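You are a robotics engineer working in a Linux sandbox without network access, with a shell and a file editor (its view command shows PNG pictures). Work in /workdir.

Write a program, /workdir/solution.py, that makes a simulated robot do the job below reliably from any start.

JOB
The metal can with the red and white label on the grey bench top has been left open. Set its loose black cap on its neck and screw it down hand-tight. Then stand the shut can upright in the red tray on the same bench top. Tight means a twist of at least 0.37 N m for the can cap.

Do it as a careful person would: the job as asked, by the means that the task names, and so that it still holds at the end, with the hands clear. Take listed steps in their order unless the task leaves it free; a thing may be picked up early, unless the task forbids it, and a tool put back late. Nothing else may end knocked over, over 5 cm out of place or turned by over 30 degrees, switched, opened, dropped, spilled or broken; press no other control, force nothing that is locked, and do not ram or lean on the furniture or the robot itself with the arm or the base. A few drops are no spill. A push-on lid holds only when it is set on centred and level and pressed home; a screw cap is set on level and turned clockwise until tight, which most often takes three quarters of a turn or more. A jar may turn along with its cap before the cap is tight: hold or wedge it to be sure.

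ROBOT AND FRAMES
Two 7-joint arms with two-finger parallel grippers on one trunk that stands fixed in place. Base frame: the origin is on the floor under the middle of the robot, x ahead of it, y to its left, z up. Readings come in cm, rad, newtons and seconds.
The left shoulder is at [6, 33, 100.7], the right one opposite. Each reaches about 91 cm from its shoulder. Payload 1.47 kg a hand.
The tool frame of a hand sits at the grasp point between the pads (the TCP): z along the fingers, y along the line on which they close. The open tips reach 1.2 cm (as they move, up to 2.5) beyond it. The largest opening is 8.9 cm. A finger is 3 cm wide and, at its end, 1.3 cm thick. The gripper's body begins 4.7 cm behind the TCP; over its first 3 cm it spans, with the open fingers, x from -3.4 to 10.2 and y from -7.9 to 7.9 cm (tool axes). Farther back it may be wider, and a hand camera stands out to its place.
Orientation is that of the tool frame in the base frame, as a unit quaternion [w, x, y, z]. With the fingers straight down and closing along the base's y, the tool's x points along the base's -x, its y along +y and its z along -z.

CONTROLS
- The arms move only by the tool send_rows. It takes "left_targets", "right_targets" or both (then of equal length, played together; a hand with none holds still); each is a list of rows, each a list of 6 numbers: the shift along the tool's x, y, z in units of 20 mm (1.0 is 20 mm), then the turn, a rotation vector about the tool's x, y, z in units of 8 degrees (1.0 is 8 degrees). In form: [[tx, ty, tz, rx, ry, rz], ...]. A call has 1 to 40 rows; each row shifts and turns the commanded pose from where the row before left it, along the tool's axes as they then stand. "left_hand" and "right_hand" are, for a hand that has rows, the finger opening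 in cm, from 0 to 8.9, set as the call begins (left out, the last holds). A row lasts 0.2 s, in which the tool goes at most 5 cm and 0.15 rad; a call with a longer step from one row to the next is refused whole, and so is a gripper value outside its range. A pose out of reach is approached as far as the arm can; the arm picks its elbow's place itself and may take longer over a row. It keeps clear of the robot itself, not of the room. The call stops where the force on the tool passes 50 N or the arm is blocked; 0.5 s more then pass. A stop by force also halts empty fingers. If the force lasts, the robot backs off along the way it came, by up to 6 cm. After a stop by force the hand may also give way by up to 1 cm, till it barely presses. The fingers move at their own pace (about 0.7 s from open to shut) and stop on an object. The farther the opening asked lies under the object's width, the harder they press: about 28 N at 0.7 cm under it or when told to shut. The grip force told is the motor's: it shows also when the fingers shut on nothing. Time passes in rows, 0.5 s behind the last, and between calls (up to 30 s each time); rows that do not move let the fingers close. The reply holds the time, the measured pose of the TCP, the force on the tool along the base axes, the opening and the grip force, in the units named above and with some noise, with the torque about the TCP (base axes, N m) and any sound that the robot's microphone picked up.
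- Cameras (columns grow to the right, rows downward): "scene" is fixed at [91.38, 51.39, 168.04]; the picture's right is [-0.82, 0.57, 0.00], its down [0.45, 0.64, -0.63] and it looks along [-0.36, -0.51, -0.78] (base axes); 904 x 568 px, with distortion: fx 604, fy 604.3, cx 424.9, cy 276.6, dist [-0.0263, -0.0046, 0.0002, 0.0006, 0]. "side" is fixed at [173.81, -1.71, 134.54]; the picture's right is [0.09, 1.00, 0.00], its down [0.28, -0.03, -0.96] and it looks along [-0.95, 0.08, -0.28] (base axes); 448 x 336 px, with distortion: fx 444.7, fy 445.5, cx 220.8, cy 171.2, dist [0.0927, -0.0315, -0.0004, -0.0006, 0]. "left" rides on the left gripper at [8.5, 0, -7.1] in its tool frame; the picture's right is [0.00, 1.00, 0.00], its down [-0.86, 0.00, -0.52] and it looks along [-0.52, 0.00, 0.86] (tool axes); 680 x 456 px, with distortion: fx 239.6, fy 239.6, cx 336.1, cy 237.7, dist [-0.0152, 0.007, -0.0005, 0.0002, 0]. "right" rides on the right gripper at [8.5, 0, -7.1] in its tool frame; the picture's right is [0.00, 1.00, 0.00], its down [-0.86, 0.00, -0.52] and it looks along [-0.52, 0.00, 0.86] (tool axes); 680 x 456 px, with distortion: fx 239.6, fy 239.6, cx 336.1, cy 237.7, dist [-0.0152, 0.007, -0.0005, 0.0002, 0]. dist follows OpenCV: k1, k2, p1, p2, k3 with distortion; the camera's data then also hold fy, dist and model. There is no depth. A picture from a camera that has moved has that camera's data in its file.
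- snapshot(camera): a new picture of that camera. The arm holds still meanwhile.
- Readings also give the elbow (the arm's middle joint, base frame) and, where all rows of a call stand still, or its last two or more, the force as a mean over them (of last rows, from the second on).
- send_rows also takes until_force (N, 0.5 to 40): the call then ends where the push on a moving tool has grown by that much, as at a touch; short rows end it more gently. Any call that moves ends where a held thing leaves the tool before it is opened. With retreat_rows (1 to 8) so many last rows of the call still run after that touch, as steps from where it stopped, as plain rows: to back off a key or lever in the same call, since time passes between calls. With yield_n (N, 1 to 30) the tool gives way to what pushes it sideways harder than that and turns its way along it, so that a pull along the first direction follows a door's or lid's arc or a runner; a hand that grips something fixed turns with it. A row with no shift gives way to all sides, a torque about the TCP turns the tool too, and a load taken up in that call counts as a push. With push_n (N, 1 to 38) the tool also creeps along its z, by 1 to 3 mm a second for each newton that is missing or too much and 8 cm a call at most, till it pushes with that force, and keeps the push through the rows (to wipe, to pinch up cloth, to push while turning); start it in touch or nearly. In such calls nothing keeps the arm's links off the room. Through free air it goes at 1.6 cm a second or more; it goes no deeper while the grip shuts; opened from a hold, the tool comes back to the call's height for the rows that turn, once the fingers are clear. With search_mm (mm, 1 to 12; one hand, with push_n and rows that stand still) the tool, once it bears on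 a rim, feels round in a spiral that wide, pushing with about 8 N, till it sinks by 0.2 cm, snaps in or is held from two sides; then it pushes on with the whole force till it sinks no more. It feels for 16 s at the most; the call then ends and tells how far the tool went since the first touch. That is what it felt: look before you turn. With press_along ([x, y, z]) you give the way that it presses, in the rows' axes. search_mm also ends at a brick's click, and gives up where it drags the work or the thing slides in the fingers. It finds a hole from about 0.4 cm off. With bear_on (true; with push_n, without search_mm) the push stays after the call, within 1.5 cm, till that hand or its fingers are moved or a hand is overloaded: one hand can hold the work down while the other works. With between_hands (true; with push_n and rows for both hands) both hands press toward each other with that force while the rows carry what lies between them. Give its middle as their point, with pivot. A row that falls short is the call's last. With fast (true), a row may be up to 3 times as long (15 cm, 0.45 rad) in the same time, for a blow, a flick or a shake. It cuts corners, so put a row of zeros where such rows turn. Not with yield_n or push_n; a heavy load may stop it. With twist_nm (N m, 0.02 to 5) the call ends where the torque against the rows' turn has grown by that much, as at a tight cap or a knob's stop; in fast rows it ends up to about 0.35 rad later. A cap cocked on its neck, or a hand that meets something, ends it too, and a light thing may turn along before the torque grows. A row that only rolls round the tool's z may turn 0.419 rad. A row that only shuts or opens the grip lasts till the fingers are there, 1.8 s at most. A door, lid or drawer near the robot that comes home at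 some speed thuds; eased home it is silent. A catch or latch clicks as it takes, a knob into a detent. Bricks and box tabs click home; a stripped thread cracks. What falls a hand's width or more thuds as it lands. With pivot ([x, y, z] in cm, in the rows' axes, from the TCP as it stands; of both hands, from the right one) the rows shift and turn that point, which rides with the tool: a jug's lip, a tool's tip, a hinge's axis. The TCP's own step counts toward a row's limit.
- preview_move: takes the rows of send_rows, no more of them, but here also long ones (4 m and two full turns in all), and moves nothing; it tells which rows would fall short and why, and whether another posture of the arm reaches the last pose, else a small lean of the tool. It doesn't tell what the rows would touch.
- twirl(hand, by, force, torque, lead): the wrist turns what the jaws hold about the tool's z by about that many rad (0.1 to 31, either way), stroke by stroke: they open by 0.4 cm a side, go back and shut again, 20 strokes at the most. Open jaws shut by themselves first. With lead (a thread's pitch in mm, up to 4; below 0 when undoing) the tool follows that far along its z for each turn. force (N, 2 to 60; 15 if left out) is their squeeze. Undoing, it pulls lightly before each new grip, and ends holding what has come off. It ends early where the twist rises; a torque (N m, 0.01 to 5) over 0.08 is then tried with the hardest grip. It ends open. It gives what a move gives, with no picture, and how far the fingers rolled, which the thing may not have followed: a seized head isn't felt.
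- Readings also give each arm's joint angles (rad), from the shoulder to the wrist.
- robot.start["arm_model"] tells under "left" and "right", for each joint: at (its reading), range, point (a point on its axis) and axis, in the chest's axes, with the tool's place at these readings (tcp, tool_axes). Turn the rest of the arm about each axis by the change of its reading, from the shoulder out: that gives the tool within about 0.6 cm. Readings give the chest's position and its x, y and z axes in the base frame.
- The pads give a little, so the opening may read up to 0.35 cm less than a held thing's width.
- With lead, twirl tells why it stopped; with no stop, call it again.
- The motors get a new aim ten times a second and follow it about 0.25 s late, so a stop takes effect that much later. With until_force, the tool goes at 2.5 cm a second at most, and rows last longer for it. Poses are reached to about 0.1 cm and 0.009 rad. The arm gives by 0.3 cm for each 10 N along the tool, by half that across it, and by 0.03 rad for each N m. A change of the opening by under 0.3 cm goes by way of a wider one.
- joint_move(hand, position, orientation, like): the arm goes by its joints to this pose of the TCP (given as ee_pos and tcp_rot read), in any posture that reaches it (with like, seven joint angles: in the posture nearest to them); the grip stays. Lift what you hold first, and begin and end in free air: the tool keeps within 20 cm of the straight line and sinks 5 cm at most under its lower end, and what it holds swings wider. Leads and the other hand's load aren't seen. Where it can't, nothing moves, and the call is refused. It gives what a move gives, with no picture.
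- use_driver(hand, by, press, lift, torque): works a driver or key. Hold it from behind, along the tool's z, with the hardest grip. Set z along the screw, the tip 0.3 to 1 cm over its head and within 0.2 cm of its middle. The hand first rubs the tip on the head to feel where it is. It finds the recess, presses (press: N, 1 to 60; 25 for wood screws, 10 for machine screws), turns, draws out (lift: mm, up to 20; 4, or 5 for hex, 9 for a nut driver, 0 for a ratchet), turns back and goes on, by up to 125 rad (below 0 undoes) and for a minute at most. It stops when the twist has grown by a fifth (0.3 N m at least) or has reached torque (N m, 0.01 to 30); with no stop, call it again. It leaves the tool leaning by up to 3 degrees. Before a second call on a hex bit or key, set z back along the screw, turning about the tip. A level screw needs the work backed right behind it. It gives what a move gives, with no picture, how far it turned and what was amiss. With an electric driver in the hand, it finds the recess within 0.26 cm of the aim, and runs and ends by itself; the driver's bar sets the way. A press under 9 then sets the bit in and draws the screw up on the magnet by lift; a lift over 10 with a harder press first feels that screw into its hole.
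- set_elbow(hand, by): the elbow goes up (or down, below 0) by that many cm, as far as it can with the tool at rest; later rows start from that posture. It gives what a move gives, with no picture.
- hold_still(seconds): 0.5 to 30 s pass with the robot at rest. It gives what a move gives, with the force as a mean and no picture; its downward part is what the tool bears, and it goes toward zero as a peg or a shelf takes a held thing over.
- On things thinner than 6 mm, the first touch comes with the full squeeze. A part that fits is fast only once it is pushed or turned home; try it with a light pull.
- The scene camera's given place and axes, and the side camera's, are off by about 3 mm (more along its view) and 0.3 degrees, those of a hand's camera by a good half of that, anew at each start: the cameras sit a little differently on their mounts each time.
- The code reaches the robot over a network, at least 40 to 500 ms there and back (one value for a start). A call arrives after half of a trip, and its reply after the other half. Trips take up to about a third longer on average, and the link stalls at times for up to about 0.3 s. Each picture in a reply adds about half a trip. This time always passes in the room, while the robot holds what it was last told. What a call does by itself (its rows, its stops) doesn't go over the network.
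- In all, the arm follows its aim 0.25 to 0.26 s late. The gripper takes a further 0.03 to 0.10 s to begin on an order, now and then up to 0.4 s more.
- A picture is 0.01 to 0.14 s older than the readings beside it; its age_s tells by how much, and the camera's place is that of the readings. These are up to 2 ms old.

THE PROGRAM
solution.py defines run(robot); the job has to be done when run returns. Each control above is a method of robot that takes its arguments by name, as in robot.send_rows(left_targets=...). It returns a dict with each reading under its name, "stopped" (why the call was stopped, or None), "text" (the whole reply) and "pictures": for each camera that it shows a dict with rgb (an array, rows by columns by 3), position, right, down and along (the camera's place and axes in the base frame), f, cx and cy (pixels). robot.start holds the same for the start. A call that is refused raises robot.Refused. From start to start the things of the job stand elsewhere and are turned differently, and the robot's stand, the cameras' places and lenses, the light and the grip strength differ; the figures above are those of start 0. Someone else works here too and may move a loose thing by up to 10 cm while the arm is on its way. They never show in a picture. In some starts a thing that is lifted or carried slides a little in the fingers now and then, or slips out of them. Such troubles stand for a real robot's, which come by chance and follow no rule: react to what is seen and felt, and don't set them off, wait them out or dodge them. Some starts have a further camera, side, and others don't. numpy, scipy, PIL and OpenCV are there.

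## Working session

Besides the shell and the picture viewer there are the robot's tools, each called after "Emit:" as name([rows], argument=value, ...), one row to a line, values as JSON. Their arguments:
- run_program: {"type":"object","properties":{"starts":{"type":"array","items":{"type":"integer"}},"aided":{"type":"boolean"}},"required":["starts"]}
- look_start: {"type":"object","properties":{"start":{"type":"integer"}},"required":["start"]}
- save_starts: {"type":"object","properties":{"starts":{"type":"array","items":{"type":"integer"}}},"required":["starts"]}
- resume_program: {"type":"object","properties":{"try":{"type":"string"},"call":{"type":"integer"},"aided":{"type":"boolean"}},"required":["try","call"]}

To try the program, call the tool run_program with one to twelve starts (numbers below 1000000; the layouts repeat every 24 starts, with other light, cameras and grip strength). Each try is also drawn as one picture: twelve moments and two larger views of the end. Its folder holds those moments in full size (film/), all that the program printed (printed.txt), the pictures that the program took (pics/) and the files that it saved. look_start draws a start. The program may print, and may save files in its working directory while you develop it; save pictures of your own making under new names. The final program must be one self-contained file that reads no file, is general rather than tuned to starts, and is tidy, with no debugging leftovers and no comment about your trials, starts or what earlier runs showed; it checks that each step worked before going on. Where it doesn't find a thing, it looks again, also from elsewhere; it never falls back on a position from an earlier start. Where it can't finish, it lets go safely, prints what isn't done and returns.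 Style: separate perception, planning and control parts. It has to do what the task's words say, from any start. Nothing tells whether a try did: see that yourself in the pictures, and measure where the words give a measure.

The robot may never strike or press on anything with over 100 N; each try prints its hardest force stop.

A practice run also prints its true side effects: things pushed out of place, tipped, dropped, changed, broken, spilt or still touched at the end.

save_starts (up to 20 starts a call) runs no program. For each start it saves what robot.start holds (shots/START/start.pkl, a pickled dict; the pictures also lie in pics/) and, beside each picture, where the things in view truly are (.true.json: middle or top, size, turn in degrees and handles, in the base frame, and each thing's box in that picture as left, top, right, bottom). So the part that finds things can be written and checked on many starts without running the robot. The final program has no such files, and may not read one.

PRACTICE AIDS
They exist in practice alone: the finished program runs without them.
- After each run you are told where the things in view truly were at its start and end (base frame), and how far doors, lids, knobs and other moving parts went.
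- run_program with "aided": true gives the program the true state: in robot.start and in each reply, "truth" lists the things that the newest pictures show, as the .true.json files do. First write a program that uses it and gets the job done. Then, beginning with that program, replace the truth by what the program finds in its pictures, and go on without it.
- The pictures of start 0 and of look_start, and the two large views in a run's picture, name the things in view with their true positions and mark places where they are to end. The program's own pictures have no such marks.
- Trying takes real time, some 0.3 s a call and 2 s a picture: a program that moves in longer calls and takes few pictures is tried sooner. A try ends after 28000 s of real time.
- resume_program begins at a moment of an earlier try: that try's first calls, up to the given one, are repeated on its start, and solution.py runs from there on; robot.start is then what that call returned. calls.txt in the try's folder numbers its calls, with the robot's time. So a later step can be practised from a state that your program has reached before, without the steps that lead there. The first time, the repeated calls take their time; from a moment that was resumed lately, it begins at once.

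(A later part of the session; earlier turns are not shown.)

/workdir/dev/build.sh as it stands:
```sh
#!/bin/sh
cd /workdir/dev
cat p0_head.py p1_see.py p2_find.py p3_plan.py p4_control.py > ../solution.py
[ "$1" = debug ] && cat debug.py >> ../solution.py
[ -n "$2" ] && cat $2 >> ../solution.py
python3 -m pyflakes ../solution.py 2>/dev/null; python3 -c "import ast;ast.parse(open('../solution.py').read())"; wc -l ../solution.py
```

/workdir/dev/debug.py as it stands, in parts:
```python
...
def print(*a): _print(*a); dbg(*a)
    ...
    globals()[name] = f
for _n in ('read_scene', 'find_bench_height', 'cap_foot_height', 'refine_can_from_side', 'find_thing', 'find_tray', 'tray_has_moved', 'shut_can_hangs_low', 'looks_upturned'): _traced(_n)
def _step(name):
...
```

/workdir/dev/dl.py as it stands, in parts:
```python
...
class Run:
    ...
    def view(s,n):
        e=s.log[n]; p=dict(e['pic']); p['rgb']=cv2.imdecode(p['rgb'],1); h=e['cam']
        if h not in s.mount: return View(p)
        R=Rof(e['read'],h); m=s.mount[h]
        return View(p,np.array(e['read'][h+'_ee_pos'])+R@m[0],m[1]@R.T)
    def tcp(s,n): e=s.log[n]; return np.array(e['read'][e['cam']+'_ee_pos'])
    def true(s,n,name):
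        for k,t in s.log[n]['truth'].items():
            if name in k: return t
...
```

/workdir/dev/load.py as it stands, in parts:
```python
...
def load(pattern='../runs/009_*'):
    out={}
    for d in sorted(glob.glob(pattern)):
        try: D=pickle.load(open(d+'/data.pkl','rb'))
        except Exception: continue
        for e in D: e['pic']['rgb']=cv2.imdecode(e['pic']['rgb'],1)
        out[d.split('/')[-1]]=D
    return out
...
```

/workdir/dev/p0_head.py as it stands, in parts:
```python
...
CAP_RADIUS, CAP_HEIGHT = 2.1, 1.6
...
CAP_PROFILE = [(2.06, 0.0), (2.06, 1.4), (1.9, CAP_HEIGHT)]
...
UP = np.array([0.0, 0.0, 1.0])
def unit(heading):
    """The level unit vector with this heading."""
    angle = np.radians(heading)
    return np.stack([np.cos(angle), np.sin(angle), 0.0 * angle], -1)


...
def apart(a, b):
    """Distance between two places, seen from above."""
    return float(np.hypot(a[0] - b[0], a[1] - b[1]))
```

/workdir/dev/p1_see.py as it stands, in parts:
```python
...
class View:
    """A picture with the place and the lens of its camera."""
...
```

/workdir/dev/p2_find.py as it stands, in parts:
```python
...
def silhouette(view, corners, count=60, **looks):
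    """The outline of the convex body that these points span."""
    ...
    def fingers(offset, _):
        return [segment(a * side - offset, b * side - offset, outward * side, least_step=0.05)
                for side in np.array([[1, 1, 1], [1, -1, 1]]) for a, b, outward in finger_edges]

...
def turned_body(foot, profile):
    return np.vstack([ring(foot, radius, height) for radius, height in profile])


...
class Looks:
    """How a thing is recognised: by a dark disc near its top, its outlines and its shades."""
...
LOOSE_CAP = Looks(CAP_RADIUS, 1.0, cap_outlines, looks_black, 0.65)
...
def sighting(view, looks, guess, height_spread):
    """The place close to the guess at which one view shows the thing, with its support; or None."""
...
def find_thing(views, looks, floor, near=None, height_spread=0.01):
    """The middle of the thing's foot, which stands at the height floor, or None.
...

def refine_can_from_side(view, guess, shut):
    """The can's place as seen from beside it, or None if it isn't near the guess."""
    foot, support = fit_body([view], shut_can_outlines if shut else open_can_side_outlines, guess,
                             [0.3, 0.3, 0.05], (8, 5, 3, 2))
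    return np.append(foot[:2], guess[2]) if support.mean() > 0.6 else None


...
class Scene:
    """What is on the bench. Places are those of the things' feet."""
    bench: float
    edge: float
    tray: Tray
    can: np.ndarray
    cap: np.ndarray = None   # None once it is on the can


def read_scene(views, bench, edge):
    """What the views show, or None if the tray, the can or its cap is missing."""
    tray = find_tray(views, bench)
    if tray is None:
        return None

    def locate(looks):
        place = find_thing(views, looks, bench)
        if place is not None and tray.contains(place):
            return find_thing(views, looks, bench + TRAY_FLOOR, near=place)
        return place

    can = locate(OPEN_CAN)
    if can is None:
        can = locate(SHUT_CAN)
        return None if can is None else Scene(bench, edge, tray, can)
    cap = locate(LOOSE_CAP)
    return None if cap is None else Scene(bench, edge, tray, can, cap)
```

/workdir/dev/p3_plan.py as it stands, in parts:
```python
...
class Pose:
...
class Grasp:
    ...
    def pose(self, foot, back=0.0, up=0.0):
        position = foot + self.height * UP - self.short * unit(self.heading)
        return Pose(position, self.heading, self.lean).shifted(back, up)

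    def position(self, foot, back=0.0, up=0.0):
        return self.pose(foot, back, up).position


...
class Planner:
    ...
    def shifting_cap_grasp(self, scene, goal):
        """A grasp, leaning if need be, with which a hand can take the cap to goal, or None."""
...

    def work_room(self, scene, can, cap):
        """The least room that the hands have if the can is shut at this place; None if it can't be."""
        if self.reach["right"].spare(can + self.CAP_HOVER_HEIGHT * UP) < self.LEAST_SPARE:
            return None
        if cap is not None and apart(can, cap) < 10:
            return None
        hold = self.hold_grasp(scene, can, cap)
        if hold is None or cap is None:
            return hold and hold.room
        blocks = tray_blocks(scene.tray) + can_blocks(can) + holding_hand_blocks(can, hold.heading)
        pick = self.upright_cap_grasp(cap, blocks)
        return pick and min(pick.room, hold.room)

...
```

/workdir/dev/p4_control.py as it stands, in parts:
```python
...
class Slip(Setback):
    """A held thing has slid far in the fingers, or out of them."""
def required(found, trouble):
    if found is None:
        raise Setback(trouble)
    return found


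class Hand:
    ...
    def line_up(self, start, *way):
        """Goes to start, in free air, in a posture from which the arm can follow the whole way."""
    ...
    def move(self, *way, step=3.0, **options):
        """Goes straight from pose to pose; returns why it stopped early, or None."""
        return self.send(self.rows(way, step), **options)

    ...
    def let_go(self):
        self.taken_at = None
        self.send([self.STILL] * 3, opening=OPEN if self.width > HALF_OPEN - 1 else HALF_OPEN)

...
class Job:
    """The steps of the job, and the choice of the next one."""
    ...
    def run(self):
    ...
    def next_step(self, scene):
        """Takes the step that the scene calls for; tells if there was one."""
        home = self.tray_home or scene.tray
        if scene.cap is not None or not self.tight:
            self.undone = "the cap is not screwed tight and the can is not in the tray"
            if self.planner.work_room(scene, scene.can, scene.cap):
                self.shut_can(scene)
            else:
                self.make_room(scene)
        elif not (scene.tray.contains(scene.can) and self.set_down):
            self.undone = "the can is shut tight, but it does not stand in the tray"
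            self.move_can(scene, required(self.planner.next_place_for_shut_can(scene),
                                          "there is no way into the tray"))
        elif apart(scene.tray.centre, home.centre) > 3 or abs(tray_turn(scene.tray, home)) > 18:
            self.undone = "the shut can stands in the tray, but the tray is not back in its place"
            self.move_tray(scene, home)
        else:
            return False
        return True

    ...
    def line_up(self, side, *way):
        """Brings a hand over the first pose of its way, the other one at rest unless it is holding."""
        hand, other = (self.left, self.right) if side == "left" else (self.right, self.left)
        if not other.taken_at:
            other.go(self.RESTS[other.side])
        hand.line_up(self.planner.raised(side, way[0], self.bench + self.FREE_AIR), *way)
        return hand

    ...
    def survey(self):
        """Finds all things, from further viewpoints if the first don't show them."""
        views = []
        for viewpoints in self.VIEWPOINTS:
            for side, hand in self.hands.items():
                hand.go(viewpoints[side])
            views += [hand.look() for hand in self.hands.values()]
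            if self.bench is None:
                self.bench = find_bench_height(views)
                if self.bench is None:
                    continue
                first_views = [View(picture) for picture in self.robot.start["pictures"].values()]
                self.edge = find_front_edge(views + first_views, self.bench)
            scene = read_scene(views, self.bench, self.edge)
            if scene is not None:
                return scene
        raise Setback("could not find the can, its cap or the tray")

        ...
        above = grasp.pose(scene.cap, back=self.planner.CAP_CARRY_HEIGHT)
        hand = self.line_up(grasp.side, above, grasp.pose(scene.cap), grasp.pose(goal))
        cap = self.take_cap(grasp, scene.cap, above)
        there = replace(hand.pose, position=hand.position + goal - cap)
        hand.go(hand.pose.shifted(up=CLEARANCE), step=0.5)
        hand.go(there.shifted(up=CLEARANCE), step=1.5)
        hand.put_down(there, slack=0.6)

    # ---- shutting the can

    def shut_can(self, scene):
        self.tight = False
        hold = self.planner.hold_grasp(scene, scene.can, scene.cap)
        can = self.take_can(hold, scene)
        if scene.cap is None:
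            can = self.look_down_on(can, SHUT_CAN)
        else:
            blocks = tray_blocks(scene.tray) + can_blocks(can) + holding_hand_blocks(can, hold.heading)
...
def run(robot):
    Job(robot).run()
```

```bash
cd /workdir/dev && python3 - <<'E'
def sub(f,a,b):
    s=open(f).read(); assert s.count(a)==1,(f,a,s.count(a)); open(f,'w').write(s.replace(a,b))
sub('p2_find.py','''def refine_can_from_side(''','''def find_cap_on_rim(views, bench):
    """The place of a cap that stands on its rim and the heading of its axis, or None."""
    def looks(heading):
        turn = Rotation.from_euler("ZY", [heading, 90], degrees=True)
        corners = turn.apply(turned_body(-CAP_HEIGHT / 2 * UP, CAP_PROFILE)) + CAP_RADIUS * UP
        return Looks(1.5, CAP_RADIUS, lambda foot, view: [silhouette(view, foot + corners, least_step=0.06)],
                     looks_black, 0.7)

    def support(place, heading):
        return sum(seen[1] for view in views if (seen := sighting(view, looks(heading), place, 0.01)))

    found = [(find_thing(views, looks(heading), bench), heading) for heading in range(0, 180, 15)]
    return max((pair for pair in found if pair[0] is not None), key=lambda pair: support(*pair), default=None)


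def refine_can_from_side(''')
sub('p2_find.py','''    cap: np.ndarray = None   # None once it is on the can
''','''    cap: np.ndarray = None   # None once it is on the can
    cap_axis: float = None   # its heading, if the cap stands on its rim
''')
sub('p2_find.py','''def read_scene(views, bench, edge):
    """What the views show, or None if the tray, the can or its cap is missing."""''','''def read_scene(views, bench, edge, last_resort):
    """What the views show, or None if the tray, the can or its cap is missing.

    As a last resort, a cap that lies flat nowhere is looked for on its rim.
    """''')
sub('p2_find.py','''    return None if cap is None else Scene(bench, edge, tray, can, cap)''','''    if cap is not None:
        return Scene(bench, edge, tray, can, cap)
    on_rim = find_cap_on_rim(views, bench) if last_resort else None
    return on_rim and Scene(bench, edge, tray, can, *on_rim)''')
sub('p4_control.py','''read_scene(views, self.bench, self.edge)''','''read_scene(views, self.bench, self.edge, last_resort=viewpoints is self.VIEWPOINTS[-1])''')
sub('p4_control.py','''            if self.planner.work_room(scene, scene.can, scene.cap):
''','''            if scene.cap_axis is not None:
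                self.topple_cap(scene)
            elif self.planner.work_room(scene, scene.can, scene.cap):
''')
sub('p4_control.py','''    # ---- shutting the can
''','''    def topple_cap(self, scene):
        """Pushes a cap that stands on its rim over, with the tips of the shut fingers."""
        grasp, start = required(self.planner.toppling_way(scene), "no room round the cap")
        way = [grasp.pose(start, back=8, up=3), grasp.pose(start, up=3), grasp.pose(scene.cap, up=3)]
        hand = self.line_up(grasp.side, *way)
        hand.go(way[0], opening=0.0)
        hand.go(*way[1:], step=0.5, until_force=5)

    # ---- shutting the can
''')
sub('p3_plan.py','''    def work_room(self, scene, can, cap):''','''    def toppling_way(self, scene):
        """How a hand is held to push the cap off its rim, and from which place it starts; or None."""
        starts = [scene.cap + 4.5 * unit(scene.cap_axis + turn) for turn in (0, 180)]
        ways = [(self.shifting_cap_grasp(replace(scene, cap=start), scene.cap), start) for start in starts]
        return min((way for way in ways if way[0]), key=lambda way: way[1][0], default=None)

    def work_room(self, scene, can, cap):''')
sub('debug.py',"'looks_upturned')","'looks_upturned', 'find_cap_on_rim')")
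E
cat > t_rim.py <<'E'
from dl import *
import time
r=Run('040_start56'); ns=sorted(r.log)[-4:]; views=[r.view(n) for n in ns]
t=time.time(); print(find_cap_on_rim(views,80.0),time.time()-t,find_thing(views,LOOSE_CAP,80.))
d='/workdir/runs/039_start430/pics/'
def V(n):
    p=json.load(open(d+n+'.json')); p['rgb']=cv2.imread(d+n+'.png')[...,::-1]; return View(p)
for names in ('133_right 134_left 137_right 138_left 142_right 143_left 148_right 149_left','157_right 158_left 162_right 163_left 166_right 167_left 171_right 172_left'):
    views=[V(n) for n in names.split()]
    t=time.time(); print(find_cap_on_rim(views,80.0),time.time()-t)
E
export OMP_NUM_THREADS=1 OPENBLAS_NUM_THREADS=1; python3 t_rim.py
cat > exp24.py <<'E'
def experiment(spy):
    job=Job(spy); rng=np.random.default_rng(int(abs(spy.start['left_ee_pos'][0]*100)))
    go=job.right.go; n=[0]
    def fake_go(*way,**kw):
        h=job.right
        if kw.get('step')==3.5 and h.taken_at and not n[0]:
            n[0]=1
            go(way[0]); hd=rng.uniform(-15,30); y=min(h.position[1],job.left.position[1]-17)
            spot=np.array([job.edge+5,y,job.bench+3.5])
            h.line_up(Pose(spot+26*UP,hd,82),Pose(spot,hd,82)); h.move(Pose(spot+4*UP,hd,82)); h.move(Pose(spot,hd,82),step=.5,until_force=3)
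            h.let_go(); spy.hold_still(seconds=2); spy.snapshot(camera='right'); t=spy.known['can cap']
            print('PUT',t['centre'],t['tilt'],t['yaw'])
            raise Slip('fake')
        go(*way,**kw)
    job.right.go=fake_go
    job.run()
E
./build.sh debug exp24.py
```

```text
(array([ 67.36, -15.66,  80.  ]), 60) 15.916545867919922 None
(array([ 81.75, -25.69,  80.  ]), 165) 31.97147536277771
(array([ 81.75, -25.67,  80.  ]), 165) 26.559885501861572
1537 ../solution.py
```

```bash
cd /workdir/dev && nproc && cat > t_rim2.py <<'E'
from dl import *
import os
from multiprocessing import Pool
VP=[(54,-20),(54,24),(66,-32),(52,44),(52,-2),(68,36),(54,-42),(70,4)]
def f(d):
    r=Run(os.path.basename(d)); got={}
    for n in sorted(r.log):
        if r.log[n]['cam'] not in('left','right'): continue
        p=r.tcp(n)
        for k,v in enumerate(VP):
            if abs(p[2]-116)<1 and apart(p,v)<1: got[k]=n
    views=[r.view(n) for n in got.values()]
    t=r.true(max(r.log),'can cap')
    return os.path.basename(d),len(views),find_cap_on_rim(views,80.0),t and t['centre']
ds=sorted(glob.glob('/workdir/runs/040_*')+glob.glob('/workdir/runs/041_*')+glob.glob('/workdir/runs/042_*')+glob.glob('/workdir/runs/035_*'))
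with Pool(4) as p:
    for o in p.imap(f,ds): print(o)
E
export OMP_NUM_THREADS=1 OPENBLAS_NUM_THREADS=1; python3 t_rim2.py
```

```text
2
('035_start333', 4, None, [70.4, 18.8, 96.8])
('035_start334', 4, None, [80.9, 10.6, 96.8])
('035_start335', 4, None, [70.6, 8.4, 96.8])
('035_start336', 4, None, [72.7, 27.7, 96.8])
('035_start337', 4, None, [65.5, 37.9, 96.8])
('035_start338', 4, None, [70.8, 28.3, 96.8])
('035_start339', 4, None, [67.4, 29.4, 96.8])
('035_start340', 4, None, [71.2, 22.7, 96.8])
('035_start341', 4, None, [71.7, 37.8, 96.8])
('035_start342', 4, None, [66.0, 32.9, 96.8])
('035_start343', 4, None, [71.4, 38.4, 96.8])
('035_start344', 4, None, [73.4, 27.8, 96.8])
('040_start48', 8, None, [68.4, -14.9, 100.0])
('040_start49', 4, None, [68.3, -34.6, 80.8])
('040_start50', 4, None, [72.4, -15.5, 80.8])
('040_start51', 4, None, [60.5, -12.8, 80.8])
('040_start52', 4, None, [65.5, -14.5, 80.8])
('040_start53', 4, None, [63.4, -2.1, 96.6])
('040_start54', 4, None, [71.0, -24.7, 80.8])
('040_start55', 4, None, [74.9, -21.5, 80.8])
('040_start56', 4, (array([ 67.36, -15.66,  80.  ]), 60), [67.3, -16.0, 82.1])
('040_start57', 4, None, [71.6, -17.8, 80.8])
('040_start58', 4, None, [56.8, -25.7, 80.8])
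('040_start59', 4, None, [68.6, -37.7, 80.8])multiprocessing.pool.RemoteTraceback: 
"""
Traceback (most recent call last):
  File "/workdir/dev/t_rim2.py", line 6, in f
    r=Run(os.path.basename(d)); got={}
  File "/workdir/dev/dl.py", line 9, in __init__
    s.mount={h:camera_mount(s.start['pictures'][h],np.array(s.start[h+'_ee_pos']),Rof(s.start,h)) for h in ('left','right')}
                            ~~~~~~~~~~~~~~~~~~~^^^
KeyError: 'right'
"""

The above exception was the direct cause of the following exception:

Traceback (most recent call last):
  File "/workdir/dev/t_rim2.py", line 17, in <module>
    for o in p.imap(f,ds): print(o)
             ~~~~~~^^^^^^
KeyError: 'right'
```

Emit:
run_program(starts=[49,51,55,58,60,61], aided=true)

```text
start 49: the program ran to its end; ended at 580 s after 212 calls; force stops 0; side effects: stock/cap on the floor; picture: runs/045_start49/film.png
truly, at the start (base frame, cm): empty cement can middle [58.4, -11.5, 88.4], turned -2.0 degrees; red parts tray middle [65.3, 37.9, 84.2], turned -22.0 degrees; can cap middle [67.0, -25.0, 80.8], turned -90.0 degrees
truly, at the end (base frame, cm): empty cement can middle [58.4, -11.6, 88.4], turned -3.0 degrees; red parts tray middle [65.3, 37.9, 84.2], turned -22.0 degrees
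truly, parts that move: left out button slides from 0 (shut) to 4 (open) mm: -0 at the start, -0 to -0 on the way, -0 at the end; enabling button slides from 0 (shut) to 4 (open) mm: -0 at the start, -0 to -0 on the way, -0 at the end; mode switch turns from 0 (shut) to 60 (open) degrees: 0 at the start, 0 to 0 on the way, 0 at the end
PUT [76.2, -1.3, 80.8] 180 -45.0
Setback: fake
Setback: what the right hand held has slipped
Setback: could not find the can, its cap or the tray
Setback: could not find the can, its cap or the tray
Setback: could not find the can, its cap or the tray
Not done: the cap is not screwed tight and the can is not in the tray.

start 51: the program ran to its end; ended at 602 s after 299 calls; force stops 0; side effects: none; picture: runs/045_start51/film.png
truly, at the start (base frame, cm): empty cement can middle [77.1, 9.1, 88.4], turned -177.0 degrees; red parts tray middle [67.7, 29.2, 84.2], turned -89.0 degrees; can cap middle [67.0, -15.0, 80.8], turned -90.0 degrees
truly, at the end (base frame, cm): empty cement can middle [67.8, 29.0, 88.8], turned -179.0 degrees; red parts tray middle [67.7, 29.2, 84.2], turned -89.0 degrees; can cap middle [67.8, 29.0, 96.8], turned 86.0 degrees
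truly, parts that move: left out button slides from 0 (shut) to 4 (open) mm: -0 at the start, -0 to -0 on the way, -0 at the end; enabling button slides from 0 (shut) to 4 (open) mm: -0 at the start, -0 to -0 on the way, -0 at the end
PUT [57.9, -18.4, 80.8] 180 -90.0
Setback: fake
The cap is tightened to 0.65 N m.
Setback: what the left hand held has slipped
Done: the can is shut tight and stands in the tray.

start 55: the program ran to its end; ended at 477 s after 254 calls; force stops 0; side effects: none; picture: runs/045_start55/film.png
truly, at the start (base frame, cm): empty cement can middle [73.7, -5.6, 88.4], turned -4.0 degrees; red parts tray middle [71.4, 38.2, 84.2], turned -15.0 degrees
truly, at the end (base frame, cm): empty cement can middle [71.2, 38.0, 88.8], turned 7.0 degrees; red parts tray middle [71.4, 38.2, 84.2], turned -15.0 degrees; can cap middle [71.2, 38.0, 96.8], turned 14.0 degrees
truly, parts that move: left out button slides from 0 (shut) to 4 (open) mm: -0 at the start, -0 to -0 on the way, -0 at the end; enabling button slides from 0 (shut) to 4 (open) mm: -0 at the start, -0 to -0 on the way, -0 at the end; mode switch turns from 0 (shut) to 60 (open) degrees: 0 at the start, 0 to 0 on the way, 0 at the end
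Setback: the right arm cannot follow the planned way
The cap is tightened to 0.62 N m.
Setback: what the left hand held has slipped
Setback: what the left hand held has slipped
Done: the can is shut tight and stands in the tray.

start 58: the program ran to its end; ended at 575 s after 296 calls; force stops 0; side effects: none; picture: runs/045_start58/film.png
truly, at the start (base frame, cm): empty cement can middle [73.4, -10.2, 88.4], turned -84.0 degrees; red parts tray middle [70.0, 6.5, 84.2], turned 8.0 degrees
truly, at the end (base frame, cm): empty cement can middle [69.9, 6.5, 88.8], turned -75.0 degrees; red parts tray middle [70.0, 6.5, 84.2], turned 8.0 degrees; can cap middle [69.9, 6.5, 96.8], turned 52.0 degrees
truly, parts that move: left in button slides from 0 (shut) to 4 (open) mm: -0 at the start, -0 to -0 on the way, -0 at the end; left out button slides from 0 (shut) to 4 (open) mm: -0 at the start, -0 to -0 on the way, -0 at the end; right out button slides from 0 (shut) to 4 (open) mm: -0 at the start, -0 to -0 on the way, -0 at the end; right in button slides from 0 (shut) to 4 (open) mm: -0 at the start, -0 to -0 on the way, -0 at the end
PUT [58.7, -33.0, 80.8] 180 -85.0
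Setback: fake
The cap is tightened to 0.69 N m.
Done: the can is shut tight and stands in the tray.

start 60: the program ran to its end; ended at 606 s after 290 calls; force stops 0; side effects: none; picture: runs/045_start60/film.png
truly, at the start (base frame, cm): empty cement can middle [83.6, -0.6, 88.4], turned 136.0 degrees; red parts tray middle [71.0, 47.4, 84.2], turned -54.0 degrees
truly, at the end (base frame, cm): empty cement can middle [70.9, 47.6, 88.8], turned 131.0 degrees; red parts tray middle [71.0, 47.4, 84.2], turned -54.0 degrees; can cap middle [70.9, 47.6, 96.8], turned 128.0 degrees
truly, parts that move: left out button slides from 0 (shut) to 4 (open) mm: -0 at the start, -0 to -0 on the way, -0 at the end; enabling button slides from 0 (shut) to 4 (open) mm: -0 at the start, -0 to -0 on the way, -0 at the end; mode switch turns from 0 (shut) to 60 (open) degrees: 0 at the start, 0 to 0 on the way, 0 at the end
PUT [61.9, -21.5, 80.8] 180 -149.0
Setback: fake
The cap is tightened to 0.66 N m.
Setback: what the left hand held has slipped
Done: the can is shut tight and stands in the tray.

start 61: the program ran to its end; ended at 419 s after 196 calls; force stops 0; side effects: none; picture: runs/045_start61/film.png
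truly, at the start (base frame, cm): empty cement can middle [66.8, 3.0, 88.4], turned 38.0 degrees; red parts tray middle [72.8, 29.7, 84.2], turned 80.0 degrees
truly, at the end (base frame, cm): empty cement can middle [72.6, 29.7, 88.8], turned 38.0 degrees; red parts tray middle [72.8, 29.7, 84.2], turned 80.0 degrees; can cap middle [72.6, 29.7, 96.8], turned 8.0 degrees
truly, parts that move: left out button slides from 0 (shut) to 4 (open) mm: -0 at the start, -0 to -0 on the way, -0 at the end; enabling button slides from 0 (shut) to 4 (open) mm: -0 at the start, -0 to -0 on the way, -0 at the end; mode switch turns from 0 (shut) to 60 (open) degrees: 0 at the start, 0 to 0 on the way, 0 at the end
Setback: the right arm cannot follow the planned way
The cap is tightened to 0.65 N m.
Done: the can is shut tight and stands in the tray.
```

```bash
cd /workdir/runs && grep -n "held has slipped" -B32 045_start49/log.txt | grep -v "set_e\|find_\|snap" | cut -c1-230 | sed 's/ Tz=[-0-9.]*//; s/ q=\[[^]]*\]//' | tail -24; echo; awk '/== pass_cap/{f=1} f{print; if(++n>32) exit}' 045_start58/log.txt | cut -c1-200 | sed 's/ Tz=[-0-9.]*//'
```

```text
187-  #119 [292] l send_ 3 {'left_hand': 6.2} p=[ 51.48  -8.31 103.45] F=[ 1.  1. -1.] w=6.19 ez=118  
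188-  #120 [296] l send_ 8 {'until_force': 3} p=[ 57.67 -11.2   99.38] F=[-1. -0.  0.] w=6.19 ez=115  
189-  #121 [298] l send_ 4 {'left_hand': 0.0} p=[ 57.66 -11.18  99.38] F=[-0.  1.  0.] w=4.13 ez=115  
190-  #122 [300] l send_ 4  p=[ 57.7  -11.26 109.42] F=[-0. -0. -0.] w=4.13 ez=118  
191-        TRUE can cap [58.7, -11.7, 107.6] 180 -47.0
192-== pass_cap
193-  #123 [304] l joint 0  p=[ 63.72  -8.38 112.03] F=[-0.  0.  0.] w=4.13 ez=110  
194-        TRUE can cap [63.6, -10.4, 112.0] 90 -35.0
195-  REFUSED joint_move [ 54.4 -23.  112. ] it found no way there; nothing moved
196-  #124 [308] r joint 0  p=[ 54.37 -23.02 111.95] F=[0. 1. 1.] w=8.87 ez=110  
197-      preview every row is in reach
198-  #125 [310] r send_ 4 {'right_hand': 6.2} p=[ 59.59 -15.61 112.06] F=[ 1. -1.  0.] w=6.19 ez=109  
199-  #126 [313] r send_ 5 {'until_force': 3} p=[ 62.31 -11.57 111.98] F=[-0. -0.  0.] w=6.19 ez=109  
200-  #127 [315] r send_ 4 {'right_hand': 0.0} p=[ 62.52 -11.73 112.  ] F=[ 3. -1. -1.] w=4.19 ez=109  
201-  #128 [316] l send_ 3 {'left_hand': 6.2} p=[ 63.77  -8.38 112.02] F=[1. 0. 1.] w=6.22 ez=110  
202-        TRUE can cap [63.4, -10.1, 112.0] 90 -35.0
203-  #129 [319] r send_ 7  p=[ 56.64 -19.79 112.02] F=[-0.  1. -0.] w=4.19 ez=109  
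204-        TRUE can cap [57.6, -18.3, 112.0] 90 -34.0
205-  #130 [322] l joint 0  p=[ 49.98  48.01 118.05] F=[0. 0. 0.] w=6.22 ez=118  
207-  #132 [325] l send_ 1  p=[ 50.04  47.99 118.04] F=[ 1. -0.  0.] w=6.22 ez=104  
208-  #133 [329] r send_ 19  p=[ 62.29 -21.79 110.55] F=[-1.  1. -1.] w=0.0 ez=130 stopped in row 15 (right hand): the held thing left the tool; the commanded pose is now th ['heard:
209-      preview every row is in reach
210-  #134 [333] r send_ 13  p=[ 65.08 -22.81  83.78] F=[ 1. -1.  0.] w=0.0 ez=121  
211:Setback: what the right hand held has slipped

== pass_cap
  #158 [304] l joint 0  p=[ 69.81 -11.68 112.  ] F=[ 0. -1. -0.] w=4.1 q=[-0.3  1.3  1.6  1.6  0.4 -0.1 -0.1] ez=110  
        TRUE can cap [69.5, -13.8, 112.0] 90 -30.0
  #159 [309] r joint 0  p=[ 60.49 -26.32 112.05] F=[-1. -1. -1.] w=8.82 q=[ 1.5 -1.1 -1.3  2.3  0.9  0.3 -2. ] ez=115  
      preview every row is in reach
  #160 [311] r send_ 4 {'right_hand': 6.2} p=[ 65.69 -18.97 111.89] F=[0. 0. 0.] w=6.16 q=[ 1.9 -1.1 -1.4  2.1  1.   0.1 -2.1] ez=114  
  #161 [313] r send_ 6 {'until_force': 3} p=[ 68.6  -14.83 112.04] F=[ 0. -0. -0.] w=6.16 q=[ 2.  -1.2 -1.4  2.   1.   0.  -2.1] ez=114  
  #162 [315] r send_ 4 {'right_hand': 0.0} p=[ 68.63 -14.86 112.08] F=[-0. -1.  1.] w=4.13 q=[ 2.  -1.2 -1.4  2.   1.   0.  -2.1] ez=114  
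  #163 [316] l send_ 3 {'left_hand': 6.2} p=[ 69.81 -11.6  112.  ] F=[-0.  0. -1.] w=6.27 q=[-0.3  1.3  1.6  1.6  0.4 -0.1 -0.1] ez=110  
        TRUE can cap [69.5, -13.6, 112.0] 89 -28.0
  #164 [318] r send_ 7  p=[ 62.78 -23.   112.15] F=[-0.  0.  0.] w=4.13 q=[ 1.7 -1.1 -1.3  2.2  1.   0.2 -2. ] ez=115  
        TRUE can cap [63.6, -21.8, 112.1] 89 -27.0
  #165 [321] l joint 0  p=[ 49.98  48.02 118.02] F=[ 0.  0. -1.] w=6.27 q=[-2.3  1.   2.2  2.1 -0.5  1.  -0.4] ez=120  
  #166 [323] l set_e 0 {'by': np.float64(-15.36)} p=[ 49.99  48.02 118.  ] F=[0. 0. 1.] w=6.27 q=[-1.7  1.6  2.4  2.  -1.2  1.5  0. ] ez=105  
  #167 [324] l send_ 1  p=[ 49.97  48.   118.  ] F=[-0.  0.  0.] w=6.27 q=[-1.7  1.6  2.4  2.  -1.2  1.5  0. ] ez=105  
  #168 [328] r send_ 21  p=[ 58.82 -32.98 109.91] F=[0. 0. 0.] w=4.13 q=[-0.2  0.2  0.3  1.4 -0.   1.5  0.8] ez=128  
        TRUE can cap [58.8, -32.9, 108.5] 1 -49.0
      preview every row is in reach
  #169 [331] r send_ 10  p=[ 58.58 -33.16  84.02] F=[-0. -0. -0.] w=4.13 q=[-0.2  0.3  0.2  2.  -0.1  0.8  0.8] ez=127  
        TRUE can cap [58.5, -33.1, 82.6] 1 -49.0
  #170 [333] r send_ 5 {'until_force': 3} p=[ 58.57 -33.    82.39] F=[-1. -0.  1.] w=4.13 q=[-0.2  0.4  0.2  2.  -0.1  0.8  0.9] ez=126 stopped in row 5 (right hand): the force on the tool ch
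        TRUE can cap [58.5, -33.0, 81.0] 1 -49.0
  #171 [334] r send_ 3 {'right_hand': 6.2} p=[ 58.57 -33.    82.39] F=[-1. -0.  0.] w=6.23 q=[-0.2  0.4  0.2  2.  -0.1  0.8  0.9] ez=126  
        TRUE can cap [58.5, -32.9, 80.8] 0 -49.0
== clear_hands
  #172 [336] r send_ 6  p=[ 58.62 -33.01  90.48] F=[-0. -0. -0.] w=6.23 q=[-0.2  0.3  0.2  1.9 -0.1  1.   0.8] ez=128  
  #173 [338] r send_ 5  p=[ 58.77 -33.03 104.77] F=[ 0. -0.  0.] w=6.23 q=[-0.2  0.2  0.2  1.6 -0.   1.4  0.8] ez=129  
  #174 [341] r send_ 13 {'right_hand': 8.9} p=[ 49.93 -47.85 118.2 ] F=[ 0. -0.  0.] w=8.87 q=[-0.  -0.4 -0.4  2.1  0.5  1.  -1.1] ez=129  
  #175 [346] r joint 0  p=[ 49.98 -48.07 117.98] F=[0. 0. 0.] w=8.87 q=[-2.2  1.   2.2  2.1 -0.5  1.  -0.3] ez=118  
  #176 [347] r set_e 0 {'by': np.float64(-14.169999999999987)} p=[ 50.01 -47.97 118.06] F=[1. 0. 0.] w=8.87 q=[-1.7  1.6  2.4  2.  -1.2  1.6  0. ] ez=104  
  #177 [349] l joint 0  p=[ 49.94  47.99 118.  ] F=[-1.  0. -0.] w=6.27 q=[-2.2  1.   2.2  2.1 -0.6  1.  -0.3] ez=118  
  #178 [350] l set_e 0 {'by': np.float64(-14.289999999999992)} p=[ 50.    47.96 118.03] F=[ 1. -1.  0.] w=6.27 q=[-1.7  1.6  2.4  2.  -1.2  1.6  0. ] ez=104  
== survey
```

```bash
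cd /workdir/dev && cat > exp24.py <<'E'
def experiment(spy):
    job=Job(spy); rng=np.random.default_rng(int(abs(spy.start['left_ee_pos'][0]*100)))
    go=job.right.go; n=[0]
    def fake_go(*way,**kw):
        h=job.right
        if kw.get('step')==3.5 and h.taken_at and not n[0]:
            n[0]=1
            go(way[0]); hd=rng.uniform(0,20); y=min(h.position[1],job.left.position[1]-19)
            spot=np.array([job.edge+2.2,y,job.bench+1.9])
            h.line_up(Pose(spot+26*UP,hd,88),Pose(spot,hd,88)); h.move(Pose(spot+3*UP,hd,88)); h.move(Pose(spot,hd,88),step=.3,until_force=2)
            h.let_go(); spy.hold_still(seconds=2); spy.snapshot(camera='right'); t=spy.known['can cap']
            print('PUT',t['centre'],t['tilt'],t['yaw'])
            raise Slip('fake')
        go(*way,**kw)
    job.right.go=fake_go
    job.run()
E
./build.sh debug exp24.py
```

```text
1537 ../solution.py
```

Emit:
run_program(starts=[58,60,63,66], aided=true)

```text
start 58: the program ran to its end; ended at 515 s after 251 calls; force stops 0; side effects: none; picture: runs/046_start58/film.png
truly, at the start (base frame, cm): empty cement can middle [73.4, -10.2, 88.4], turned -84.0 degrees; red parts tray middle [70.0, 6.5, 84.2], turned 8.0 degrees
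truly, at the end (base frame, cm): empty cement can middle [70.3, 6.5, 88.8], turned -81.0 degrees; red parts tray middle [70.0, 6.5, 84.2], turned 8.0 degrees; can cap middle [70.3, 6.5, 96.8], turned 64.0 degrees
truly, parts that move: left out button slides from 0 (shut) to 4 (open) mm: -0 at the start, -0 to -0 on the way, -0 at the end; left in button slides from 0 (shut) to 4 (open) mm: -0 at the start, -0 to -0 on the way, -0 at the end; right out button slides from 0 (shut) to 4 (open) mm: -0 at the start, -0 to -0 on the way, -0 at the end; right in button slides from 0 (shut) to 4 (open) mm: -0 at the start, -0 to -0 on the way, -0 at the end; enabling button slides from 0 (shut) to 4 (open) mm: -0 at the start, -0 to -0 on the way, -0 at the end
PUT [58.7, -33.4, 82.1] 90 -78.0
Setback: fake
The cap is tightened to 0.68 N m.
Done: the can is shut tight and stands in the tray.

start 60: the program ran to its end; ended at 535 s after 246 calls; force stops 0; side effects: stock tipped; stock was dropped, not set down; picture: runs/046_start60/film.png
truly, at the start (base frame, cm): empty cement can middle [83.6, -0.6, 88.4], turned 136.0 degrees; red parts tray middle [71.0, 47.4, 84.2], turned -54.0 degrees
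truly, at the end (base frame, cm): empty cement can middle [76.2, 15.3, 84.0], turned 173.0 degrees; red parts tray middle [71.0, 47.4, 84.2], turned -54.0 degrees
truly, parts that move: left out button slides from 0 (shut) to 4 (open) mm: -0 at the start, -0 to -0 on the way, -0 at the end; enabling button slides from 0 (shut) to 4 (open) mm: -0 at the start, -0 to -0 on the way, -0 at the end; mode switch turns from 0 (shut) to 60 (open) degrees: 0 at the start, 0 to 0 on the way, 0 at the end
Setback: the right arm cannot follow the planned way
The cap is tightened to 0.63 N m.
Setback: what the left hand held has slipped
Setback: could not find the can, its cap or the tray
Setback: could not find the can, its cap or the tray
Setback: could not find the can, its cap or the tray
Not done: the can is shut tight, but it does not stand in the tray.

start 63: the program ran to its end; ended at 490 s after 223 calls; force stops 0; side effects: none; picture: runs/046_start63/film.png
truly, at the start (base frame, cm): empty cement can middle [81.8, -9.2, 88.4], turned 41.0 degrees; red parts tray middle [71.6, 40.3, 84.2], turned 15.0 degrees
truly, at the end (base frame, cm): empty cement can middle [71.6, 39.9, 88.8], turned 45.0 degrees; red parts tray middle [71.6, 40.3, 84.2], turned 15.0 degrees; can cap middle [71.6, 39.9, 96.8], turned 101.0 degrees
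truly, parts that move: left out button slides from 0 (shut) to 4 (open) mm: -0 at the start, -0 to -0 on the way, -0 at the end; enabling button slides from 0 (shut) to 4 (open) mm: -0 at the start, -0 to -0 on the way, -0 at the end; mode switch turns from 0 (shut) to 60 (open) degrees: 0 at the start, 0 to 0 on the way, 0 at the end
PUT [63.4, -21.9, 82.1] 90 -71.0
Setback: fake
The cap is tightened to 0.64 N m.
Done: the can is shut tight and stands in the tray.

start 66: the program ran to its end; ended at 1025 s after 564 calls; force stops 1, the hardest at 56 N; side effects: none; picture: runs/046_start66/film.png
truly, at the start (base frame, cm): empty cement can middle [77.5, -6.4, 88.4], turned -7.0 degrees; red parts tray middle [70.8, 30.5, 84.2], turned 23.0 degrees
truly, at the end (base frame, cm): empty cement can middle [66.5, 14.5, 88.4], turned 17.0 degrees; red parts tray middle [70.8, 30.5, 84.2], turned 23.0 degrees; can cap middle [66.5, 14.5, 96.4], turned 15.0 degrees
truly, parts that move: left out button slides from 0 (shut) to 4 (open) mm: -0 at the start, -0 to -0 on the way, -0 at the end; left in button slides from 0 (shut) to 4 (open) mm: -0 at the start, -0 to -0 on the way, -0 at the end; right out button slides from 0 (shut) to 4 (open) mm: -0 at the start, -0 to -0 on the way, -0 at the end
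PUT [76.4, 7.1, 80.8] 0 -97.0
Setback: fake
The cap is tightened to 0.65 N m.
Setback: the can has slid down in the fingers
Not done: the can is shut tight, but it does not stand in the tray.
```

```bash
cd /workdir/runs && grep -n "held has slipped" -B14 -A14 046_start60/log.txt | grep -v "set_e\|find_\|snap" | cut -c1-330 | sed 's/ Tz=[-0-9.]*//; s/ q=\[[^]]*\]//'; echo; grep -n "^==.*\(move\|topple\|turn\|seat\|screw\)\|^Setback\|read_scene -> S\|50 N\|passed" 046_start66/log.txt | sed 's/.*can=array/can/' | cut -c1-250
```

```text
267-      preview every row is in reach
268-  #161 [365] l send_ 3 {'left_hand': 8.9} p=[ 66.24  31.67 101.84] F=[-0.  1. -1.] w=8.86 ez=104  
271-  #163 [367] l send_ 3  p=[69.5  30.58 95.87] F=[1. 0. 0.] w=8.86 ez=102  
273-      refine_can_from_side -> [77.89 28.75 80.  ] (0.0s)
274-      tray_has_moved -> False (0.0s)
275-  #165 [369] l send_ 1  p=[71.75 30.3  94.25] F=[ 0. -1.  0.] w=8.86 ez=101  
276-  #166 [372] l send_ 8 {'until_force': 4} p=[77.33 28.87 90.02] F=[0. 1. 0.] w=8.86 ez=99  
277-  #167 [374] l send_ 4 {'left_hand': 0.0} p=[77.31 28.89 90.12] F=[ 0. -0.  2.] w=7.95 ez=99  
278-  #168 [376] l send_ 5  p=[ 77.24  28.82 102.13] F=[ 0. -0.  1.] w=6.83 ez=104  
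279-        TRUE ment can [76.7, 21.6, 89.8] 36 158.0
280-        TRUE can cap [76.1, 16.9, 96.2] 36 20.0
281:Setback: what the left hand held has slipped
282-== clear_hands
283-  #169 [377] r joint 0  p=[ 50.06 -47.87 117.92] F=[-0.  0. -0.] w=8.89 ez=105 stopped (left hand): the held thing left the tool; the commanded pose is now the measured  ['heard: thud']
284-        TRUE ment can [76.2, 15.3, 84.0] 90 173.0
285-        TRUE can cap [75.2, 7.4, 84.0] 90 -7.0
286-  #170 [379] l send_ 3 {'left_hand': 6.2} p=[ 77.15  28.84 102.1 ] F=[-0.  0.  1.] w=6.24 ez=104  
287-  #171 [381] l send_ 6  p=[ 70.71  30.39 106.62] F=[ 0.  0. -0.] w=6.16 ez=106  
288-  #172 [382] l send_ 1  p=[ 70.83  30.34 106.65] F=[-1.  1. -0.] w=6.24 ez=107  
289-  #173 [384] l send_ 10 {'left_hand': 8.9} p=[ 50.06  48.15 117.79] F=[ 0. -1. -0.] w=8.87 ez=106  
290-  #174 [386] l joint 0  p=[ 50.08  48.01 118.1 ] F=[-1. -0.  0.] w=8.87 ez=118  
292-== survey
293-  #176 [390] r send_ 10  p=[ 54.01 -20.1  115.96] F=[ 0. -0.  0.] w=8.86 ez=118  
294-  #177 [393] l send_ 9  p=[ 54.12  23.95 116.03] F=[-0. -0. -0.] w=8.87 ez=116  

can([77.74, -6.29, 79.93]), cap=array([ 72.31, -19.96,  79.93]), cap_axis=None) (1.5s)
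21:== move_can
can([66.09, -6.81, 79.93]), cap=array([ 72.17, -19.92,  79.93]), cap_axis=None) (2.7s)
105:  #60 [110] r send_ 12  p=[ 64.59 -11.7   99.45] F=[-0.  2.  3.] Tz=0.0 w=0.02 q=[ 0.4  0.2 -0.2  2.2 -1.  -0.3  0.9] ez=128 stopped in row 7 (right hand): the force on the tool passed its limit at 56 N (the reading 
113:Setback: fake
can([66.36, -7.59, 80.  ]), cap=array([76.61,  7.39, 80.  ]), cap_axis=None) (1.3s)
136:== move_can
can([ 67.28, -11.11,  80.  ]), cap=array([76.61,  7.31, 80.  ]), cap_axis=None) (1.9s)
175:== move_can
can([ 71.58, -10.93,  80.  ]), cap=array([76.68,  7.31, 80.  ]), cap_axis=None) (1.4s)
213:== move_can
can([ 75.71, -10.75,  80.  ]), cap=array([76.59,  7.29, 80.  ]), cap_axis=None) (1.4s)
252:== move_can
can([ 78.15, -11.08,  80.  ]), cap=array([76.67,  7.33, 80.  ]), cap_axis=None) (1.3s)
291:== move_can
can([ 74.26, -10.97,  80.  ]), cap=array([76.72,  7.35, 80.  ]), cap_axis=None) (1.3s)
330:== move_can
can([ 78.5 , -10.77,  80.  ]), cap=array([76.66,  7.37, 80.  ]), cap_axis=None) (1.4s)
369:== move_can
can([ 74.69, -10.48,  80.  ]), cap=array([76.61,  7.37, 80.  ]), cap_axis=None) (1.5s)
408:== move_can
can([ 70.86, -10.17,  80.  ]), cap=array([76.63,  7.42, 80.  ]), cap_axis=None) (1.4s)
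445:== move_can
can([67.33, -8.7 , 80.  ]), cap=array([76.66,  7.32, 80.  ]), cap_axis=None) (1.5s)
484:== move_can
can([ 66.79, -12.35,  80.  ]), cap=array([76.66,  7.34, 80.  ]), cap_axis=None) (1.3s)
523:== move_can
can([ 70.99, -12.09,  80.  ]), cap=array([76.65,  7.32, 80.  ]), cap_axis=None) (1.7s)
562:== move_can
can([ 74.99, -11.88,  80.  ]), cap=array([76.68,  7.41, 80.  ]), cap_axis=None) (1.5s)
601:== move_can
can([ 79.32, -11.68,  80.  ]), cap=array([76.62,  7.3 , 80.  ]), cap_axis=None) (1.3s)
641:== move_cap
can([ 79.35, -11.67,  80.  ]), cap=array([ 68.46, -27.88,  80.  ]), cap_axis=None) (1.5s)
681:== move_can
can([ 68.03, -11.74,  80.  ]), cap=array([ 68.29, -27.85,  80.  ]), cap_axis=None) (2.4s)
763:== seat_cap
771:== screw_cap
can([ 68.16, -11.92,  79.99]), cap=None, cap_axis=None) (1.3s)
803:== move_can
can([76.34, 15.87, 79.99]), cap=None, cap_axis=None) (1.3s)
846:== move_can
866:Setback: the can has slid down in the fingers
```

View /workdir/runs/046_start60/film.png

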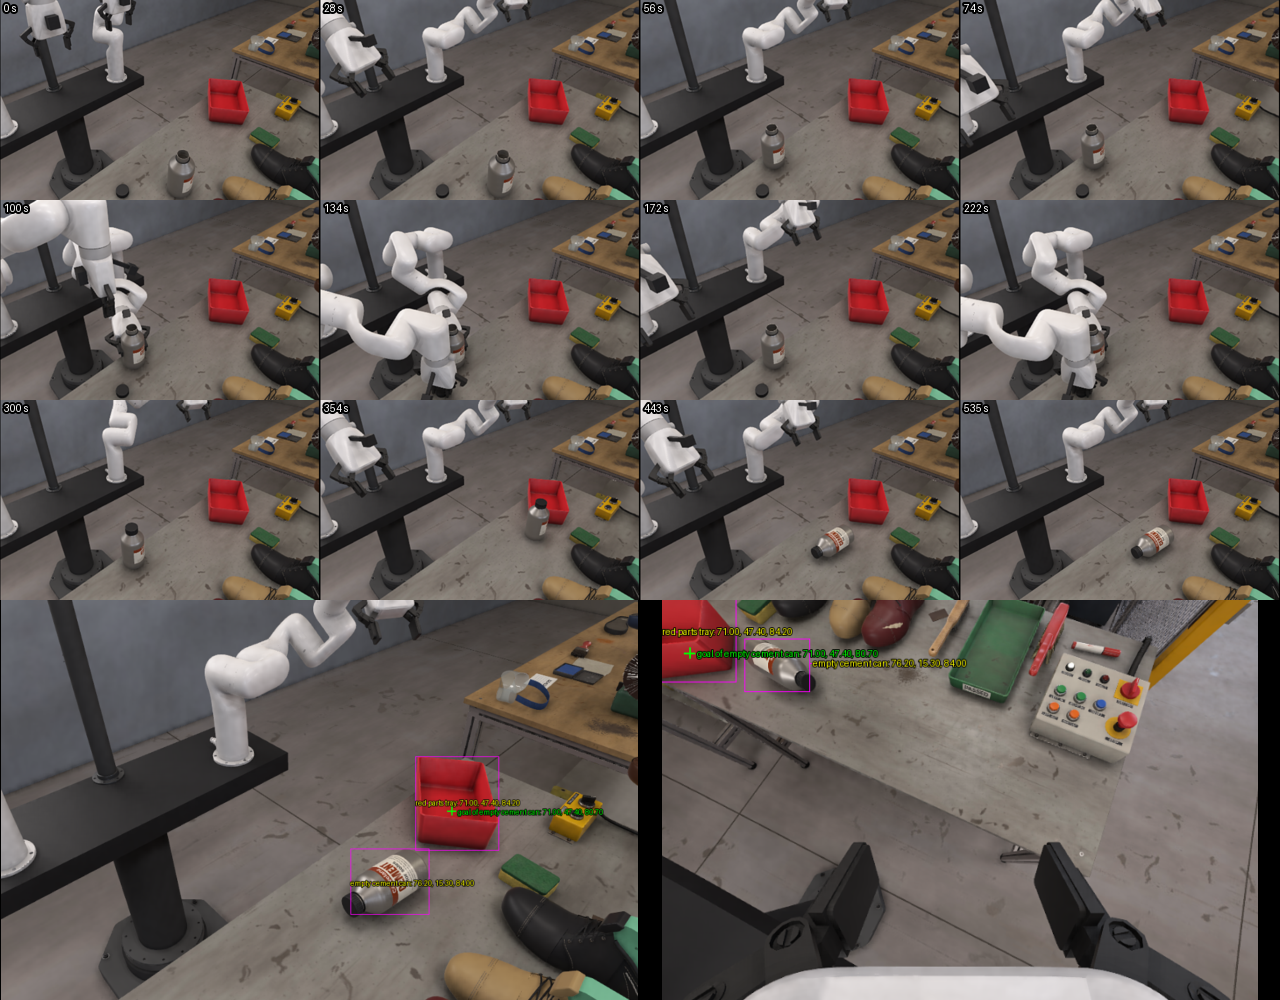

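```bash
cd /workdir/dev && cat slips.py | head -30; python3 slips.py '0[2-4]*' 2>&1 | tail -60 | cut -c1-220; grep -l "slipped\|slid" ../runs/0[2-4]*/printed.txt | wc -l; ls -d ../runs/0[2-4]* | wc -l
```

```text
import re,glob,sys,numpy as np
for d in sorted(glob.glob('/workdir/runs/'+sys.argv[1])):
    try: L=open(d+'/log.txt').read().split('\n')
    except: continue
    step='';out=[];held={}
    for i,l in enumerate(L):
        if l.startswith('== '): 
            if l[3:] in('move_can','take_cap','survey','screw_cap','move_cap'): step=l[3:]
            continue
        m=re.match(r"  #(\d+) \[(\d+)\] (\w) send_ (\d+) (\{.*?\})? ?p=\[(.*?)\].* w=([\d.]+) ",l)
        if not m: continue
        n,t,h,rows,opt,p,w=m.groups(); p=np.array(p.split(),float); w=float(w); opt=opt or ''
        if "hand': 0.0" in opt and step in('move_can','take_cap'): held[h]=(p,w,int(t),step); continue
        if h in held:
            p0,w0,t0,s=held[h]
            if "_hand'" in opt:
                if s=='move_can':
                    dz=p[2]-p0[2]; 
                    if dz>0.75 or w<0: out.append(f'can slide {dz:.1f} (#{n})')
                del held[h]
            elif w<w0-0.6:
                out.append(f"{s} w {w0}->{w} at #{n} {int(t)-t0}s moved {np.round(p-p0,1)} of {rows} rows {re.findall('row [0-9]+',l)}"); del held[h]
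    if out: print(d.split('/')[-1],*out,sep='\n     ')
     can slide 1.1 (#123)
035_start336
     can slide 1.3 (#21)
035_start337
     can slide 1.3 (#91)
     can slide 1.3 (#119)
035_start339
     can slide 1.7 (#21)
     can slide 1.5 (#101)
     move_can w 7.76->0.0 at #122 3s moved [-0.  -0.2 12. ] of 5 rows ['row 5']
     move_can w 7.77->0.0 at #145 2s moved [ 0.3  0.1 12. ] of 5 rows ['row 5']
035_start343
     can slide 1.5 (#100)
     move_can w 7.86->0.0 at #121 3s moved [-0.1  0.1 12. ] of 5 rows ['row 5']
035_start344
     can slide 1.4 (#101)
036_start345
     can slide 1.4 (#36)
037_start345
     can slide 1.4 (#36)
037_start348
     can slide 1.7 (#39)
     move_can w 7.86->0.0 at #223 2s moved [ 0.2  0.1 11.8] of 5 rows ['row 5']
040_start48
     can slide 1.5 (#21)
040_start49
     take_cap w 4.14->0.0 at #30 3s moved [ 0.1  0.3 20. ] of 6 rows ['row 6']
040_start51
     can slide 1.3 (#22)
040_start55
     take_cap w 4.14->0.01 at #58 2s moved [-2.8  8.8 19. ] of 9 rows ['row 9']
040_start56
     can slide 1.3 (#21)
042_start51
     take_cap w 4.2->0.0 at #63 4s moved [ 0.1  0.1 19.6] of 6 rows ['row 6']
042_start55
     take_cap w 4.15->0.0 at #59 3s moved [-1.8  2.6 19.6] of 7 rows ['row 7']
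     take_cap w 4.1->0.0 at #147 3s moved [-0.1  8.6 18.9] of 10 rows ['row 10']
045_start49
     take_cap w 4.1->0.02 at #32 12s moved [-7.2 -3.4  5.1] of 13 rows []
     take_cap w 4.19->0.0 at #133 14s moved [ -0.2 -10.1  -1.5] of 19 rows ['row 15']
045_start51
     can slide 1.5 (#225)
     move_can w 7.93->0.0 at #247 2s moved [ 0.1  0.1 11.9] of 5 rows ['row 5']
045_start55
     can slide 1.2 (#152)
     move_can w 7.85->0.0 at #175 2s moved [-0.1 -0.1 12. ] of 5 rows ['row 5']
     move_can w 7.71->0.01 at #199 2s moved [-0.1 -0.1 12.1] of 5 rows ['row 5']
045_start60
     can slide 1.5 (#212)
     move_can w 7.73->0.01 at #233 2s moved [-0.1 -0.2 12.1] of 5 rows ['row 5']
046_start60
     move_can w 7.95->6.83 at #168 2s moved [-0.1 -0.1 12. ] of 5 rows []
046_start66
     take_cap w 4.12->0.02 at #60 7s moved [-7.4  8.4 17. ] of 12 rows ['row 7']
     can slide 1.4 (#92)
     can slide 1.2 (#116)
     can slide 1.2 (#164)
     can slide 1.2 (#260)
     can slide 2.5 (#536)
34
177
```

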